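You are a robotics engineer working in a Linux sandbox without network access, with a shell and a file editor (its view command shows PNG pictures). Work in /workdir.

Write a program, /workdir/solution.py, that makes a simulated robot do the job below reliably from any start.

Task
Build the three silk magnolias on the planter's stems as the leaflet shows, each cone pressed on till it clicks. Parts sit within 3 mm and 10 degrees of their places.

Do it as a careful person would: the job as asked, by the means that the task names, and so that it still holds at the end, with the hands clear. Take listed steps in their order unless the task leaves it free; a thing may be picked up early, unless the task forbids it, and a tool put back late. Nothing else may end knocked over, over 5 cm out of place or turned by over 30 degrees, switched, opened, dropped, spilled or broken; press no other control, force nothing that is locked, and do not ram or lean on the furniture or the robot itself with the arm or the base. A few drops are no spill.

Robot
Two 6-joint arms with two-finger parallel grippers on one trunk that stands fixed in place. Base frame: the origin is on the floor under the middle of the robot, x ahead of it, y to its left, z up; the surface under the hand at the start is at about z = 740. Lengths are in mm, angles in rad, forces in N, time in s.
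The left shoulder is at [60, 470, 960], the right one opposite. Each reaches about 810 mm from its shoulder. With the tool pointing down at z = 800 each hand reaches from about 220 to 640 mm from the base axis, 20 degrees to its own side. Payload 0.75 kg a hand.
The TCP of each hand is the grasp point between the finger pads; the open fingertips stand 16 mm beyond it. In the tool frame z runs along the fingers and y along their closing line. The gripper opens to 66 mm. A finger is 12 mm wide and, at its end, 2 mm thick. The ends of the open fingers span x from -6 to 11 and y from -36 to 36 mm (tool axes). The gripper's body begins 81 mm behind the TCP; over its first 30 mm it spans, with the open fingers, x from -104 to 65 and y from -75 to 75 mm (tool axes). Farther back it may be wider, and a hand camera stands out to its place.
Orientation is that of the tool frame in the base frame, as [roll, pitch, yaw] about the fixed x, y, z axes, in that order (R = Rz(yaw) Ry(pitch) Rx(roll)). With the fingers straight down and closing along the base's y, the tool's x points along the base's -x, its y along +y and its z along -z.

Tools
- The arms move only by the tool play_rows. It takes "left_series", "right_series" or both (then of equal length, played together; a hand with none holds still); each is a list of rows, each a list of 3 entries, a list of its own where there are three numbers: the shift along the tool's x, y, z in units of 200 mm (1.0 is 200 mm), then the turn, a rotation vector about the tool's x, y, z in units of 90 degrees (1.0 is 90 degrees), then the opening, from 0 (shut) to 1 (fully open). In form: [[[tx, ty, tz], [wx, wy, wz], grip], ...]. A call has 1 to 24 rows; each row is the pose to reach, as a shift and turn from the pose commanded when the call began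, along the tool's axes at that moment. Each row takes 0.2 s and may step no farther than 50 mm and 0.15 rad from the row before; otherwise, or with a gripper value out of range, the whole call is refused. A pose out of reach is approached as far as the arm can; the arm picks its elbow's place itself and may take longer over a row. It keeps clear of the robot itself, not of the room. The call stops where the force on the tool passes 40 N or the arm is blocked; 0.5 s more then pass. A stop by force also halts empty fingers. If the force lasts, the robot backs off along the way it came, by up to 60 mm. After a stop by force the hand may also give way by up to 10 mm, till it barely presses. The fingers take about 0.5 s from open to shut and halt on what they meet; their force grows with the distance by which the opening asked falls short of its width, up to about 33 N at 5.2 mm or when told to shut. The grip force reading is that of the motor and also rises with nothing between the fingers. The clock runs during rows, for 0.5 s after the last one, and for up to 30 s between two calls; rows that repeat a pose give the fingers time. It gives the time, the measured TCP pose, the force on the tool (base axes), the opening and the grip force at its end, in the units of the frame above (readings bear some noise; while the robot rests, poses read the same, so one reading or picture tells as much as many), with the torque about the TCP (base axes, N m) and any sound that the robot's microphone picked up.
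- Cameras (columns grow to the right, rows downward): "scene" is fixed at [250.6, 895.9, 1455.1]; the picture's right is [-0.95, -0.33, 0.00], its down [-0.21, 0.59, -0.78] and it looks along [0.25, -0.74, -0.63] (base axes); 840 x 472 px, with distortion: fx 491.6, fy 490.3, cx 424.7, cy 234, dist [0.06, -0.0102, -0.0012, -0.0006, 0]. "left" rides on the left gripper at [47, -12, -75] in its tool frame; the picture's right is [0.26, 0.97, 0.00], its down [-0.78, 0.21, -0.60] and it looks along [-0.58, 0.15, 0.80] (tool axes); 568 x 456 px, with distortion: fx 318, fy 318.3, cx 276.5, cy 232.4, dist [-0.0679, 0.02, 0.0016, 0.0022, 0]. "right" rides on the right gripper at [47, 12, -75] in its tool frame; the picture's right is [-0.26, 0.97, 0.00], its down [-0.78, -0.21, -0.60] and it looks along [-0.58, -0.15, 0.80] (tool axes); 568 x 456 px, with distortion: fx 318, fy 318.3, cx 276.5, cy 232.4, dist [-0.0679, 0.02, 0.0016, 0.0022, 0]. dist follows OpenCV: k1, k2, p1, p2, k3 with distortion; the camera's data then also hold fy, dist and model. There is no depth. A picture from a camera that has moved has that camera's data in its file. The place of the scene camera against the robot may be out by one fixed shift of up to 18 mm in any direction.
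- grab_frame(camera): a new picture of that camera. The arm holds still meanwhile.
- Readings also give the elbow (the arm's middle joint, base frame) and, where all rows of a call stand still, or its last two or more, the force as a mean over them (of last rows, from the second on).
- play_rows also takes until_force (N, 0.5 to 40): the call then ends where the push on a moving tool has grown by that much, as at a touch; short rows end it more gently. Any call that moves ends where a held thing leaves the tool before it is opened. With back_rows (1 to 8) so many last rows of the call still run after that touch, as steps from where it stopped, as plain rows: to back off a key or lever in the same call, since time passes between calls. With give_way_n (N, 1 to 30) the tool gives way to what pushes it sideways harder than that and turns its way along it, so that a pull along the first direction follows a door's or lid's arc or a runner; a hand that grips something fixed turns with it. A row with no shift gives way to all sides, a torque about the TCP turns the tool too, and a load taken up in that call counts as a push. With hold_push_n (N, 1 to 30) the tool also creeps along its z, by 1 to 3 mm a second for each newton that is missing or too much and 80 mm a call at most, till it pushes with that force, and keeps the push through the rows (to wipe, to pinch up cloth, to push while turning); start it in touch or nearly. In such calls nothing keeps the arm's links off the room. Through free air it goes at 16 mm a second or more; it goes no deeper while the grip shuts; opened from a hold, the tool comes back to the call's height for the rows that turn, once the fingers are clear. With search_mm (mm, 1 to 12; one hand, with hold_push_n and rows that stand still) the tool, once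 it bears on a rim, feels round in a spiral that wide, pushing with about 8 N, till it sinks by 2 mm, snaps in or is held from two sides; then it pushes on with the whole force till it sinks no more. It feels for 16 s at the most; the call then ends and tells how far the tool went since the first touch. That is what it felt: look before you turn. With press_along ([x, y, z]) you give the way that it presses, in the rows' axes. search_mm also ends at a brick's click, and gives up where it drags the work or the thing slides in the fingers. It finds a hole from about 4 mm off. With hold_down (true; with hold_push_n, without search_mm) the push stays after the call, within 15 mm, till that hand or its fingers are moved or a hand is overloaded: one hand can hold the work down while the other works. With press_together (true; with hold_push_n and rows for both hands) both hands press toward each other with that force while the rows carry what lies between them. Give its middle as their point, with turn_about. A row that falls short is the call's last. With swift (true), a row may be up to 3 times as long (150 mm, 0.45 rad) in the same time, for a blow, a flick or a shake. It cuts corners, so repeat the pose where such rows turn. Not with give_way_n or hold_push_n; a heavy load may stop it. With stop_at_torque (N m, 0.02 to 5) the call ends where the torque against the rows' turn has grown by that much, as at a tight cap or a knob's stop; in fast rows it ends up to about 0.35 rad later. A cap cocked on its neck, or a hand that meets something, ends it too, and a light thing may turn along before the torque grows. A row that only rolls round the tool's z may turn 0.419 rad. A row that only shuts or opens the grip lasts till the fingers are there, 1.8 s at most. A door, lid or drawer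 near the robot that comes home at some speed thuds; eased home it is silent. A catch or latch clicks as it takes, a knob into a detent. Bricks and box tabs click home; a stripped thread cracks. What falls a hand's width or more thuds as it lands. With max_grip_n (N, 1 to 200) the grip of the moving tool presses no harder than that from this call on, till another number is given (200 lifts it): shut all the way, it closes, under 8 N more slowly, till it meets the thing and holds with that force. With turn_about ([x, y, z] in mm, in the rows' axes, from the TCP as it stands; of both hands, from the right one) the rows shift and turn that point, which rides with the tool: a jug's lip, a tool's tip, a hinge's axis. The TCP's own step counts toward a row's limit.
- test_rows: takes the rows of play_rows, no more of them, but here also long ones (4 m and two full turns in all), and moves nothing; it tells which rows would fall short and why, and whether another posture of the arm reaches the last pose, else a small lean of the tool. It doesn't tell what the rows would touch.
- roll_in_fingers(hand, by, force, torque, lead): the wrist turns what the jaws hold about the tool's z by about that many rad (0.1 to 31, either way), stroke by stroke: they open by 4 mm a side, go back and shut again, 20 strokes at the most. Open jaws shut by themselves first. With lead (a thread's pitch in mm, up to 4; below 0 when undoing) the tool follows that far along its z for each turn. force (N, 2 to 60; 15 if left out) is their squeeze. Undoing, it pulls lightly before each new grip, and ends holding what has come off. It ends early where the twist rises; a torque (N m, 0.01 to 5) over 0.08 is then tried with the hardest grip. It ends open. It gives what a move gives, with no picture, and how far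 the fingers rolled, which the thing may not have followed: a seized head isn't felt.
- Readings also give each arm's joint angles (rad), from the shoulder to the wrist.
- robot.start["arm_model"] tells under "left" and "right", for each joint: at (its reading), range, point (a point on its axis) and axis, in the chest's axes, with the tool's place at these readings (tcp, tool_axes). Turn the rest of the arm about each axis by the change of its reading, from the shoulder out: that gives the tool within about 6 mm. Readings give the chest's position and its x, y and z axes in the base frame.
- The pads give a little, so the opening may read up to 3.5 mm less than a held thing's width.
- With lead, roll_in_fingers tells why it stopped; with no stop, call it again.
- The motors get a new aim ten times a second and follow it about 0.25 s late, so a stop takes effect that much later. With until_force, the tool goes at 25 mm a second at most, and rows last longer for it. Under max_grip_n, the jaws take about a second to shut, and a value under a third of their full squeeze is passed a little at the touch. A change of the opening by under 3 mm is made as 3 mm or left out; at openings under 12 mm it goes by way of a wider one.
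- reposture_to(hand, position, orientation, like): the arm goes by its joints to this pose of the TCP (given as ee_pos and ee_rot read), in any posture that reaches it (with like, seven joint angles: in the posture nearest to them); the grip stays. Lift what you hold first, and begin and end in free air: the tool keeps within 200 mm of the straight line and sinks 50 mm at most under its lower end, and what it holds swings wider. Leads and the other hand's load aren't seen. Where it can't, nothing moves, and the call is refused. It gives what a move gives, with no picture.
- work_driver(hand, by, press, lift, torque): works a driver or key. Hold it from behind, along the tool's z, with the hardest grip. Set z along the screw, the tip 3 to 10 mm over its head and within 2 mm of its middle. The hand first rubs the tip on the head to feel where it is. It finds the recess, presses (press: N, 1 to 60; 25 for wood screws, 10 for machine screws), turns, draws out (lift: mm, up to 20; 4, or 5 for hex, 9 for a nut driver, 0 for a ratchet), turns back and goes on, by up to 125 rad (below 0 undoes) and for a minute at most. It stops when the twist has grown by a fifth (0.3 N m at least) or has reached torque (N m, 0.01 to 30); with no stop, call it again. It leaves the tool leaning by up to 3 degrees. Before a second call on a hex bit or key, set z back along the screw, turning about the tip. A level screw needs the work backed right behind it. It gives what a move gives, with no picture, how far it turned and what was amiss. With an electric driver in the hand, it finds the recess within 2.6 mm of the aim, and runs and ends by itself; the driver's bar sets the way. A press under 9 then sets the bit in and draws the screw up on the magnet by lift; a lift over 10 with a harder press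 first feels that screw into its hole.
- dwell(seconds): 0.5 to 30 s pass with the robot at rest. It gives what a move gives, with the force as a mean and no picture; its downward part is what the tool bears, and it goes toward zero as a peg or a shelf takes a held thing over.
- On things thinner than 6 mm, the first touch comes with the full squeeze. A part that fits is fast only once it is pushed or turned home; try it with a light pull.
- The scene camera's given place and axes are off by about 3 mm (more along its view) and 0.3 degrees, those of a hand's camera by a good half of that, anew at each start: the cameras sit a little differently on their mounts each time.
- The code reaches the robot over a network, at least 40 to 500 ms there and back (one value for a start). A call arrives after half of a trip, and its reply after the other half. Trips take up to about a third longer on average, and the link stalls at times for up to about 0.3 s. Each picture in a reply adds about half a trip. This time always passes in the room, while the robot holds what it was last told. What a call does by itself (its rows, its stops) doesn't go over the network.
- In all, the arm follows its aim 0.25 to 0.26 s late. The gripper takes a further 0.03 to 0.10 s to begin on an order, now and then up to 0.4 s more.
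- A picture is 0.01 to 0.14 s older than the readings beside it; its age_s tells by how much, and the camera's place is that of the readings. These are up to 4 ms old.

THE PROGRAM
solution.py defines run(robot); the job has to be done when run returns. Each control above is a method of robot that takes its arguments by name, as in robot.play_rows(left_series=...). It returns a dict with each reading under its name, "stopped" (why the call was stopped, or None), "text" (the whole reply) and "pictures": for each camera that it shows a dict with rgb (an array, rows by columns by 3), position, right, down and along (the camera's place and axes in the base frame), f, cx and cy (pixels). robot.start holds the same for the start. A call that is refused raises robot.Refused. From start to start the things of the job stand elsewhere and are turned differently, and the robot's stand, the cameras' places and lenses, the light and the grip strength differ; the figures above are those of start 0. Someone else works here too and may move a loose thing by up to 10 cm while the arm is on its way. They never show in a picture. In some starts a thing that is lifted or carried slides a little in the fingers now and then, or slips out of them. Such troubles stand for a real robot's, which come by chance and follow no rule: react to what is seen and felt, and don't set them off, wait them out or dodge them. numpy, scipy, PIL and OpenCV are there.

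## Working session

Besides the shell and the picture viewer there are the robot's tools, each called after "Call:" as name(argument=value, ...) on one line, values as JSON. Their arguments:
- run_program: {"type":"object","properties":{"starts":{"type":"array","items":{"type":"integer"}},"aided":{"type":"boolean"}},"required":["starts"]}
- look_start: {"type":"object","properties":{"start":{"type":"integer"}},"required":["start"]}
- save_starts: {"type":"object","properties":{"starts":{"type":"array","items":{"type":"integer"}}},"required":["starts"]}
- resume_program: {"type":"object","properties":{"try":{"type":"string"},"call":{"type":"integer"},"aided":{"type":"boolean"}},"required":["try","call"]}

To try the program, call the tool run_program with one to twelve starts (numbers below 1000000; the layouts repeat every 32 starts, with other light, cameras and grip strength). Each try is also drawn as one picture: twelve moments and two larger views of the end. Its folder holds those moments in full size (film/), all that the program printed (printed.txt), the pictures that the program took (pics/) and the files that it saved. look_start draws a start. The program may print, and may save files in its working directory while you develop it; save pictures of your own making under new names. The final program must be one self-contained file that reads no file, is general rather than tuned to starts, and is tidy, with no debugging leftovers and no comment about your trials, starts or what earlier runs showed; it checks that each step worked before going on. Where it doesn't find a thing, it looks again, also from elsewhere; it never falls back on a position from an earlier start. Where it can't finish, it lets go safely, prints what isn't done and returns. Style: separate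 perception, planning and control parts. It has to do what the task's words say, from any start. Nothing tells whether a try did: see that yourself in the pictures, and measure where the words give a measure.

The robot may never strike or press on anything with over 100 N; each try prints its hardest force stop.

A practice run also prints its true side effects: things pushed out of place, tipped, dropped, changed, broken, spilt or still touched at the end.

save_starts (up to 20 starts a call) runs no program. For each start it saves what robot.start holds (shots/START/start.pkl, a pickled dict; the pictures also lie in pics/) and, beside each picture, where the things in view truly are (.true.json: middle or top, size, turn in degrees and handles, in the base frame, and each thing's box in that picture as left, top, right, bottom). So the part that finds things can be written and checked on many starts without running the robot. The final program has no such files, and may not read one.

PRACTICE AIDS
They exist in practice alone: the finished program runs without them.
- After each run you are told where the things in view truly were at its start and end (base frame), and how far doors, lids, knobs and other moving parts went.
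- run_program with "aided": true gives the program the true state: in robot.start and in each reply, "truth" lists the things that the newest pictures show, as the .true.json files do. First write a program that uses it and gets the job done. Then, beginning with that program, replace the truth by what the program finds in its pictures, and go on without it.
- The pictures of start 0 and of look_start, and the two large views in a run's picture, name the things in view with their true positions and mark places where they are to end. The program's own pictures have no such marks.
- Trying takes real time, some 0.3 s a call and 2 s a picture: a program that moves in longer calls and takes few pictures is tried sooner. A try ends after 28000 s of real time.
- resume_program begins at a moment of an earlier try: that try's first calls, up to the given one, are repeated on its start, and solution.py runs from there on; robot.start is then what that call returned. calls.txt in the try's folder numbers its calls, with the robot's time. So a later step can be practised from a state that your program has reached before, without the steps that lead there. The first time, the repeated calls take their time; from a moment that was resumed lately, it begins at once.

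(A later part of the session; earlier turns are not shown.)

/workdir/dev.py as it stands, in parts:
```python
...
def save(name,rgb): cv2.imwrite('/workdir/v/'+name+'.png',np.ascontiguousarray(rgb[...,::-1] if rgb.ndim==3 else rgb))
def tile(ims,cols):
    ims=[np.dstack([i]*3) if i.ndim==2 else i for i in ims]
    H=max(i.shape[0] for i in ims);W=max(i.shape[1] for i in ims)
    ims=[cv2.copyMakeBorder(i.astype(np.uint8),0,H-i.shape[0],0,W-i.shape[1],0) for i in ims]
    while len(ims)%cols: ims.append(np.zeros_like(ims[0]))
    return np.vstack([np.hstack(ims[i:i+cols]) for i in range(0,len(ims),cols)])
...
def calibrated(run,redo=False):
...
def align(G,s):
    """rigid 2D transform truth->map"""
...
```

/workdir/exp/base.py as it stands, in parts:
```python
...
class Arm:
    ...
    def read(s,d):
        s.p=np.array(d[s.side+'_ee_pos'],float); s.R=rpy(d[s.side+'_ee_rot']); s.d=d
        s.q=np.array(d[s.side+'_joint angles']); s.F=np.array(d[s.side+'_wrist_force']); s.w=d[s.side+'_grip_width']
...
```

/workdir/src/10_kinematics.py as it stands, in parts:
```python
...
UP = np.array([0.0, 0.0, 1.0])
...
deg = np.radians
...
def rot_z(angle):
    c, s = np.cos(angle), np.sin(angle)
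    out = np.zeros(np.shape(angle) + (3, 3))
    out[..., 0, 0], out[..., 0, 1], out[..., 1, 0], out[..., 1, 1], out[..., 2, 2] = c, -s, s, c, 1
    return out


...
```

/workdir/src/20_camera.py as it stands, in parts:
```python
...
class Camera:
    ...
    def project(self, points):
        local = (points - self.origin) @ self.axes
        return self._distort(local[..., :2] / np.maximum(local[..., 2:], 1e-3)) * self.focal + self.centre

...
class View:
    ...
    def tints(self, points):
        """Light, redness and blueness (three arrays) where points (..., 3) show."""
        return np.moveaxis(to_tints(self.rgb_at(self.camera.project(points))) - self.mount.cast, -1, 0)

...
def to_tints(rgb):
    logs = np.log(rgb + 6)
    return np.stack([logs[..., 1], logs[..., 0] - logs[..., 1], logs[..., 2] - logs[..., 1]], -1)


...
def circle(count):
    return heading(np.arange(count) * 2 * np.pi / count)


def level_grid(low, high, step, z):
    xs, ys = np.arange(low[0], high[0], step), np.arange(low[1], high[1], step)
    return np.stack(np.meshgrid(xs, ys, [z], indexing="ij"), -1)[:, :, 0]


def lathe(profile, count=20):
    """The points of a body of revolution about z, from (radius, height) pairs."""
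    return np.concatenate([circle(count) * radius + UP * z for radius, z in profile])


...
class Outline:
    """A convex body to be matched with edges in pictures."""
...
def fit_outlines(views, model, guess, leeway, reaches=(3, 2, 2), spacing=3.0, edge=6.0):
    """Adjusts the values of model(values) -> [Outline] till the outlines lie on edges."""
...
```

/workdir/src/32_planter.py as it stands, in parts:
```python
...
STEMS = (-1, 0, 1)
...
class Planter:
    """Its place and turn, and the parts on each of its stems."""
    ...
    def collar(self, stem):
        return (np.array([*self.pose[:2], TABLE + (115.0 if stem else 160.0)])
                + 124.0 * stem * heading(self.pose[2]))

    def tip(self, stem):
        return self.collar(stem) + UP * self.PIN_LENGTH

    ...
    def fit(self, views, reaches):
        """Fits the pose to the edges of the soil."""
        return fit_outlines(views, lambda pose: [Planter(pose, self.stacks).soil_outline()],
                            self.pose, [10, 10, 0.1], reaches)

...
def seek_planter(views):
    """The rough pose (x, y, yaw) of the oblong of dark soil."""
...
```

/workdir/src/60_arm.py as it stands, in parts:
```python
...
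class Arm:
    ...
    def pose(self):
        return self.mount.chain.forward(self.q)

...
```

View /workdir/start0/pics/000_scene.png

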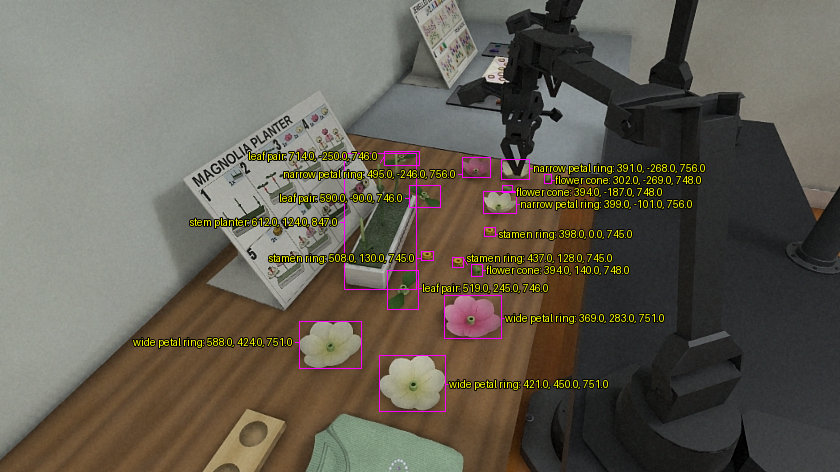

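```bash
cd /workdir && ls runs runs/013* | head -80; cat runs/013_start*/notes.txt | head -70; cat t.py
```

```text
runs:
003_start1
004_start0
005_start27
006_start27
007_start27
008_start27
009_start27
010_start27
011_start0
011_start1
011_start2
011_start3
011_start4
011_start5
012_start0
012_start13
012_start19
012_start5
013_start1
013_start25
013_start27
013_start7
014_start11
014_start2
014_start26

runs/013_start1:
calls.txt
film
film.png
log.pkl
note.pkl
notes.txt
pics
printed.txt
solution.py

runs/013_start25:
calls.txt
film
film.png
log.pkl
note.pkl
notes.txt
pics
printed.txt
solution.py

runs/013_start27:
calls.txt
film
film.png
log.pkl
note.pkl
notes.txt
pics
printed.txt
solution.py

runs/013_start7:
calls.txt
film
film.png
log.pkl
note.pkl
notes.txt
pics
printed.txt
solution.py
44 pin -1 [ 0.14 -0.32] 0.7333333333333333 30
46 hover leaf pair right [ 5. 25.] [-0.32 -0.25  0.  ]
48 low [ 0.75 -0.09  1.63]
51 at [-1.6  -1.25 -1.4 ] [ 0.9   0.01 -0.83]
53 shut 12.7 [ 0.87  0.25 -0.72]
55 lifted, no hole 12.7
57 over pin 12.7 None
62 trimmed [0.39 0.01 4.63] [0.16 0.08 0.37] 3 [0.39 0.2  3.37]
63 sink [-0.25  0.57  0.26] [-3.3, -2.9, 2.1]
64 sink [-0.33  0.48 -3.19] [-5.2, -4.4, 0.7]
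67 threaded [ -0.45   0.25 -20.05]
69 seated [-0.4  -0.24  3.18]
71 open
74 done 0.9999999999999887
77 pin -1 [-0.06  1.49] 0.6538461538461539 26
78 trouble the left arm was stopped: stopped in row 3 (left hand): the force on the tool passed its limit at 40 N (the readings are from after the stop); the commanded pose is now the measured one
44 pin 1 [0.21 0.86] 0.7142857142857143 28
46 hover leaf pair left [245.  25.] [-0.27  0.38  0.  ]
48 low [0.36 0.32 1.23]
51 at [ 2.88 -0.89  2.69] [-0.91 -0.21  0.99]
53 shut 11.8 [-0.22 -0.22  0.73]
55 lifted, no hole 12.1
57 over pin 12.1 None
63 trimmed [ 0.91 -0.57  3.22] [ 0.16  0.01 -1.05] 4 [ 0.06 -0.06  1.91]
64 sink [ 0.5  -0.07 -2.62] [-5.8, 5.0, 0.7]
65 sink [ 0.84 -0.37 -4.74] [2.6, -1.5, 3.8]
68 threaded [ -0.22  -0.16 -18.43]
70 seated [-0.1  -0.47  2.48]
72 open
75 done -0.9999999999999887
77 pin 1 [0.54 0.25] 0.6538461538461539 26
79 hover wide petal ring left [190.  25.] [0.36 0.24 0.  ]
81 low [ 1.44 -0.02 -0.23]
83 at [-0.06  0.32  0.66] [-0.01  0.3   0.64]
85 shut 12.1 [-0.76  0.77 -0.52]
87 lifted, no hole 12.1
89 over pin 12.1 None
94 trimmed [-0.04 -1.15  3.47] [ 0.08  0.06 -0.72] 3 [ 0.01 -0.06  2.46]
95 sink [ 0.72  0.42 -0.61] [-1.2, 1.9, 3.2]
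96 sink [ 0.59  0.27 -1.91] [-1.9, 1.8, 4.7]
99 threaded [  0.03   0.08 -19.12]
101 seated [0.1  0.   1.75]
103 open
106 done 6.3611093629270335e-15
109 pin 1 [ 0.46 -1.46] 0.5769230769230769 26
111 hover narrow petal ring right [200.  30.] [0.32 0.42 0.  ]
113 low [0.91 1.71 1.14]
115 at [-0.06  0.56  0.36] [-0.05  0.54  0.36]
117 shut 12.7 [ 0.39  1.04 -0.11]
119 lifted, no hole 12.7
122 over pin 12.7 None
124 trimmed [0.29 0.03 4.05] [0.29 0.03 1.05] 0 [ 0.28 -0.21  4.01]
125 sink [ 0.26  0.12 -0.36] [2.9, 6.6, 4.0]
126 sink [ 0.24  0.09 -0.48] [-8.2, -17.4, -0.9]
129 threaded [ -0.7    2.18 -15.97]
131 seated [-0.55  2.06  4.13]
133 open
136 done 7.999999999999998
139 pin 1 [ 0.16 -0.71] 0.56 25
141 hover stamen ring left [315.  25.] [-0.95 -0.    0.  ]
143 low [-1.14  0.47  0.4 ]
148 at [ 1.6  -0.94  2.15] [ 0.69 -0.86  1.59]
150 shut 21.7 [-0.29 -0.33  1.05]
152 lifted, no hole 21.7
154 over pin 21.4 None
156 trimmed [0.01 0.09 3.26] [0.01 0.09 0.26] 0 [ 0.11 -0.14  3.17]
157 sink [-0.51  0.51  0.16] [0.5, -0.3, 2.8]
158 sink [-0.58  1.08 -2.12] [-3.2, 4.0, 0.6]
161 seated [0.87 0.95 1.72]
163 open
exec(open('dev.py').read())
exec(open('draft.py').read())
ims=[]
KK=[LEAF,WIDE,NARROW,STAMEN,CONE]
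for r in ('7','25','27'):
    L,M,V,G=calibrated('013_start'+r); f,ang,_=align(G,int(r))
    NL=[l.split() for l in open(f'runs/013_start{r}/notes.txt')]; N={int(l[0]):l[1] for l in NL}
    for v in V:
        tag=N.get(v.index)
        if tag=='hover':
            l=[l for l in open(f'runs/013_start{r}/notes.txt') if l.startswith(f'{v.index} hover')][0]; kind=[k for k in KK if k.name in l][0]
            az,ti=deg(np.array(l.split('[')[1].split(']')[0].split(),float))
        if tag=='shut':
            p=Part.lying(kind,False,np.zeros(3),0); pos,ax=grasp_pose(p,az,ti); pos[2]=v.hand[0][2]; h0=Hold.of(p,pos,ax)
        if tag in('lifted,','lifted','over','trimmed','open'):
            t=time.time(); h,F=fit_hold(v,h0) if tag!='open' else (h,F)
            q=h.part_at(*v.hand); tip=find_pin_tip(v,q.origin-UP*(3 if tag=='trimmed' else 18)) if tag in('trimmed','over') and kind is not CONE else None
            o=''
            if kind.lobes:
                T=min([t for t in v.truth if kind.name in t['name']],key=lambda t:np.linalg.norm(t['centre']-v.hand[0]))
                e=lobe_edges(v,q)
                if tag.startswith('lift'): e0=e
                a,m=find_turn([v],q); o='true %.0f colour %.0f(%.2f) rel %d(%.2f/%.2f)'%(np.degrees(wrap(deg(T['yaw'])+ang-q.yaw,2*np.pi/kind.lobes)),np.degrees(a),m,*turn_between(e0,e))
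            print(r,v.index,kind.name[:4],tag[:4],F.values[:3],'%.1f'%np.degrees(F.values[3]),F.found,F.tried,None if tip is None else (tip-q.origin)[:2],o)
```

```bash
cd /workdir && cat > t2.py <<'E'
exec(open('dev.py').read())
ims=[]
for r in ('7','27','25'):
    L,M,V,G=calibrated('013_start'+r)
    NL=[l.split() for l in open(f'runs/013_start{r}/notes.txt')]; N={int(l[0]):l[1] for l in NL}
    op=[v for v in V if N.get(v.index)=='open']; pin=[v for v in V if N.get(v.index)=='pin']; ov=[v for v in V if N.get(v.index)=='over']
    for v in (op[0],op[2],pin[-1],ov[-1]): ims.append(cv2.resize(v.picture['rgb'],None,fx=.75,fy=.75,interpolation=cv2.INTER_AREA))
save('a',tile(ims,4))
print([k for k in L[5][2].keys()]); print(L[5][2]['text'][:1500])
E
python3 t2.py
```

```text
['stopped', 'text', 't', 'left_ee_pos', 'left_ee_rot', 'left_wrist_force', 'left_ft_torque', 'left_grip_width', 'left_finger_force', 'left_joint angles', 'left_elbow', 'right_ee_pos', 'right_ee_rot', 'right_wrist_force', 'right_ft_torque', 'right_grip_width', 'right_finger_force', 'right_joint angles', 'right_elbow', "left joints allow a turn about the tool's z of", 'chest position', 'chest axes', 'truth', 'pictures']
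t: 8.7
left_ee_pos: [417.2, 375.0, 1018.8]
left_ee_rot: [-3.136, -0.695, 0.258]
left_wrist_force: [-1.4, 0.2, 4.9]
left_ft_torque: [0.08, 0.22, 0.21]
left_grip_width: 66.0
left_finger_force: 0.0
left_joint angles: [0.503, -0.257, 0.0, 2.143, -0.651, 0.827, -2.033]
left_elbow: [44.2, 479.0, 1265.0]
right_ee_pos: [357.4, -444.0, 1069.0]
right_ee_rot: [-3.138, 0.433, -2.007]
right_wrist_force: [6.5, -1.7, 3.1]
right_ft_torque: [-0.05, 0.25, 0.11]
right_grip_width: 66.0
right_finger_force: 0.0
right_joint angles: [-0.187, -0.305, 0.0, 1.922, 0.422, 1.422, -1.363]
right_elbow: [27.0, -464.1, 1264.2]
left joints allow a turn about the tool's z of: [0.873, -5.061]
chest position: [0.1, 0.0, 960.1]
chest axes: [[1.0, 0.0, 0.0], [0.0, 1.0, 0.0], [0.0, 0.0, 1.0]]
```

View /workdir/v/a.png

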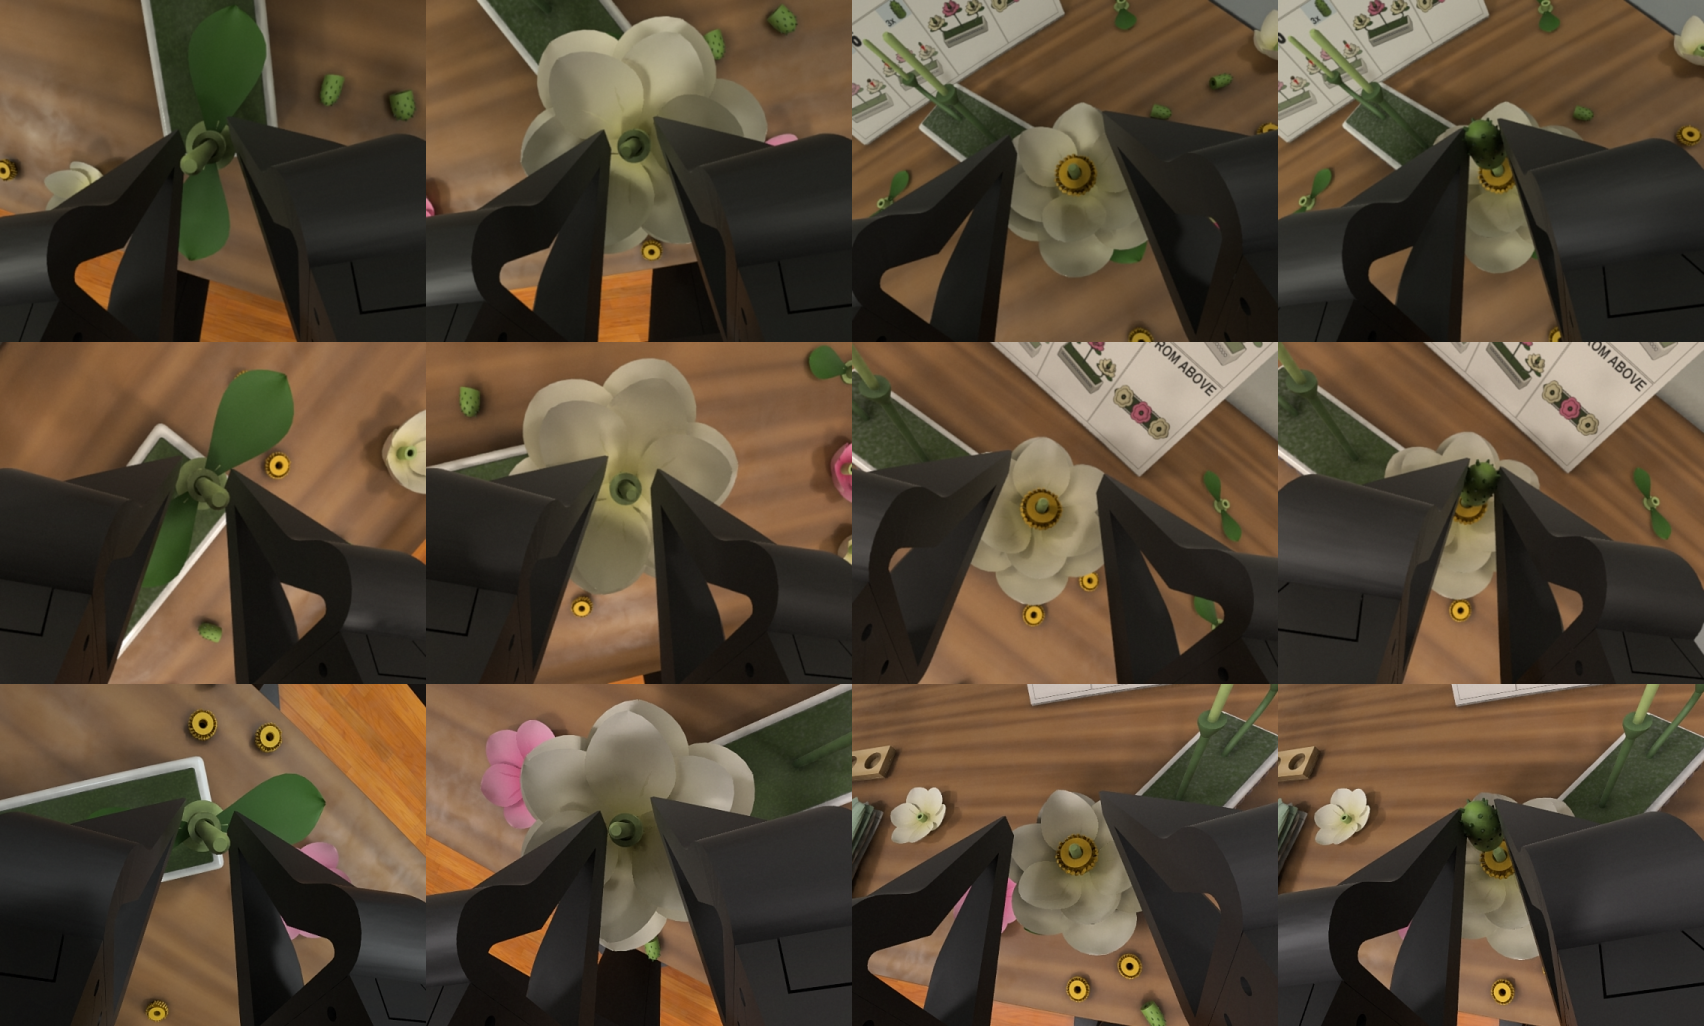

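```bash
cd /workdir && cat > t2.py <<'E'
exec(open('dev.py').read())
ims=[]
def blueness(rgb): return to_tints(rgb)@[0,-20,20]
for r in ('7','27','25','1'):
    L,M,V,G=calibrated('013_start'+r); f,ang,_=align(G,int(r))
    NL=[l.split() for l in open(f'runs/013_start{r}/notes.txt')]; N={int(l[0]):l[1] for l in NL}
    op=[v for v in V if N.get(v.index)=='open']; pin=[v for v in V if N.get(v.index)=='pin']
    P=Planter(seek_planter(V[:18])); P.pose=P.fit(V[:18],(10,6,4,3,2)).values
    v=op[0]; T=min([t for t in v.truth if 'leaf p' in t['name']],key=lambda t:np.linalg.norm(t['centre']-v.hand[0]))
    st=min(STEMS,key=lambda s:np.linalg.norm(P.tip(s)-v.hand[0]))
    pts=P.collar(st)+UP*5+level_grid((-48,-6),(48,6),1,0).reshape(-1,3)@rot_z(deg(T['yaw'])+ang).T; pts=pts[np.linalg.norm(pts-P.collar(st),axis=1)>28]
    t=v.tints(pts); print(r,'leaf',np.nanpercentile(t,[5,50,95],axis=1).T.ravel())
    pts=np.r_[P.pose[:2],796]+level_grid((-120,-25),(120,25),3,0).reshape(-1,3)@rot_z(P.pose[2]).T
    t=np.concatenate([w.tints(pts) for w in pin[:1]],1); print(r,'soil',np.nanpercentile(t,[5,50,95],axis=1).T.ravel())
    if len(pin)<5: continue
    v=pin[-1]; tip=P.tip(st)
    m=lambda s:[Outline(tip+[*s,0]+lathe([(3,-8),(3,-2.6),(1.9,0)]),blueness,lambda view,p:p[:,2]>tip[2]-6.5)]
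    F=fit_outlines([v],m,[0,0],[3,3],(7,4,3,2),1.5,3.)
    m2=lambda s:[Outline(tip+[*s[:2],0]+lathe([(s[2],-9)],32))]
    F2=fit_outlines([v],m2,[0,0,9],[3,3,.3],(5,4,3,2),2,6.)
    print(F.values,F.found,F.tried,F2.values,F2.share)
    c=v.camera.project(tip).astype(int); im=cv2.resize(v.picture['rgb'][c[1]-40:c[1]+40,c[0]-40:c[0]+40],None,fx=6,fy=6,interpolation=cv2.INTER_CUBIC)
    for o in (m(F.values)[0],m2(F2.values)[0]):
        for p in v.camera.project(o.cloud): cv2.circle(im,tuple(((p-c+40.5)*6).astype(int)),1,(255,0,0),-1)
    ims.append(im)
save('a',tile(ims,3))
E
python3 t2.py; grep -h "press\|pin\|trimmed" runs/013_start{7,27,25}/notes.txt | cut -c1-150 | grep -B2 press | head -40
```

```text
7 leaf [ 4.26  4.37  4.44 -0.4  -0.36 -0.32 -0.8  -0.67 -0.59]
7 soil [ 3.93  4.12  4.22 -0.19 -0.16 -0.13 -0.53 -0.49 -0.43]
[-0.45  0.29] 19 21 [-0.79  0.7   9.12] 0.9384615384615385
27 leaf [ 4.44  4.54  4.61 -0.37 -0.35 -0.34 -0.72 -0.68 -0.65]
27 soil [ 4.16  4.36  4.58 -0.19 -0.14 -0.11 -0.5  -0.44 -0.36]
[0.33 0.17] 15 20 [-0.44 -0.52  9.11] 0.9375
25 leaf [ 4.53  4.61  4.65 -0.37 -0.36 -0.34 -0.66 -0.64 -0.62]
25 soil [ 4.19  4.43  4.64 -0.22 -0.16 -0.14 -0.5  -0.47 -0.43]
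[0.41 0.29] 19 21 [0.34 0.33 9.13] 0.9365079365079365
013_start1 resid [0.15 0.28 0.33]
1 leaf [ 4.03  4.23  4.42 -0.41 -0.37 -0.3  -0.81 -0.73 -0.58]
1 soil [ 3.79  3.92  4.12 -0.2  -0.16 -0.12 -0.59 -0.52 -0.44]
201 over pin 14.6 
209 trimmed [-0.76  0.31  3.39] [-0.54 -0.3  -0.28] 6 [-0.39 -0.49  2.76]
213 press [0.9  0.12 3.38] [1.0, 2.0, 4.0] []
214 press [0.77 0.18 1.97] [1.1, -2.2, 7.7] []
215 press [0.91 0.22 1.9 ] [0.5, -2.0, 11.7] []
216 press [0.99 0.3  1.68] [1.5, 4.9, 15.2] []
217 press [ 1.18  0.17 -0.71] [-2.2, -7.5, 14.8] []
218 press [ 1.17  0.15 -1.41] [0.8, 0.5, 18.6] []
219 press [ 1.17  0.29 -3.43] [4.1, 7.8, 21.2] []
220 press [ 1.17  0.3  -3.65] [2.6, 5.3, 23.7] []
--
222 over pin 13.0 
230 trimmed [-0.66 -0.37  4.16] [-0.61  0.54 -1.05] 6 [-0.54  0.24  1.63]
234 press [0.47 0.12 6.59] [-6.3, 10.1, 6.5] []
235 press [0.46 0.15 6.49] [-2.9, 4.1, 10.0] []
236 press [0.52 0.19 6.11] [-4.5, 8.1, 13.3] []
237 press [0.41 0.22 5.4 ] [-5.4, 11.2, 15.5] []
238 press [0.4  0.32 5.4 ] [-2.3, 2.4, 19.7] []
239 press [0.4  0.32 5.4 ] [-4.9, 7.1, 21.7] []
240 press [0.49 0.54 5.23] [4.4, -12.0, 28.9] []
241 press [0.49 0.56 5.23] [-0.6, -1.6, 30.5] []
--
182 over pin 14.3 
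190 trimmed [-0.96  0.25  3.6 ] [-0.26 -0.88 -1.72] 6 [ 0.07 -0.63  1.22]
194 press [-0.34 -0.71  1.67] [-0.1, 1.5, 6.9] []
195 press [-0.36 -0.73  1.54] [-0.7, -7.0, 7.0] []
196 press [-0.4  -0.86  1.4 ] [-1.4, -4.3, 11.6] []
197 press [-0.37 -0.75  1.34] [1.3, 7.9, 16.2] []
198 press [-0.31 -0.52  0.3 ] [1.9, 6.0, 18.6] []
199 press [-0.3  -0.55  0.21] [0.7, -0.8, 20.9] []
200 press [-0.3  -0.55  0.01] [-1.6, -5.9, 23.1] []
201 press [-1.06 -0.75 -3.57] [0.1, -3.7, 24.5] []
```

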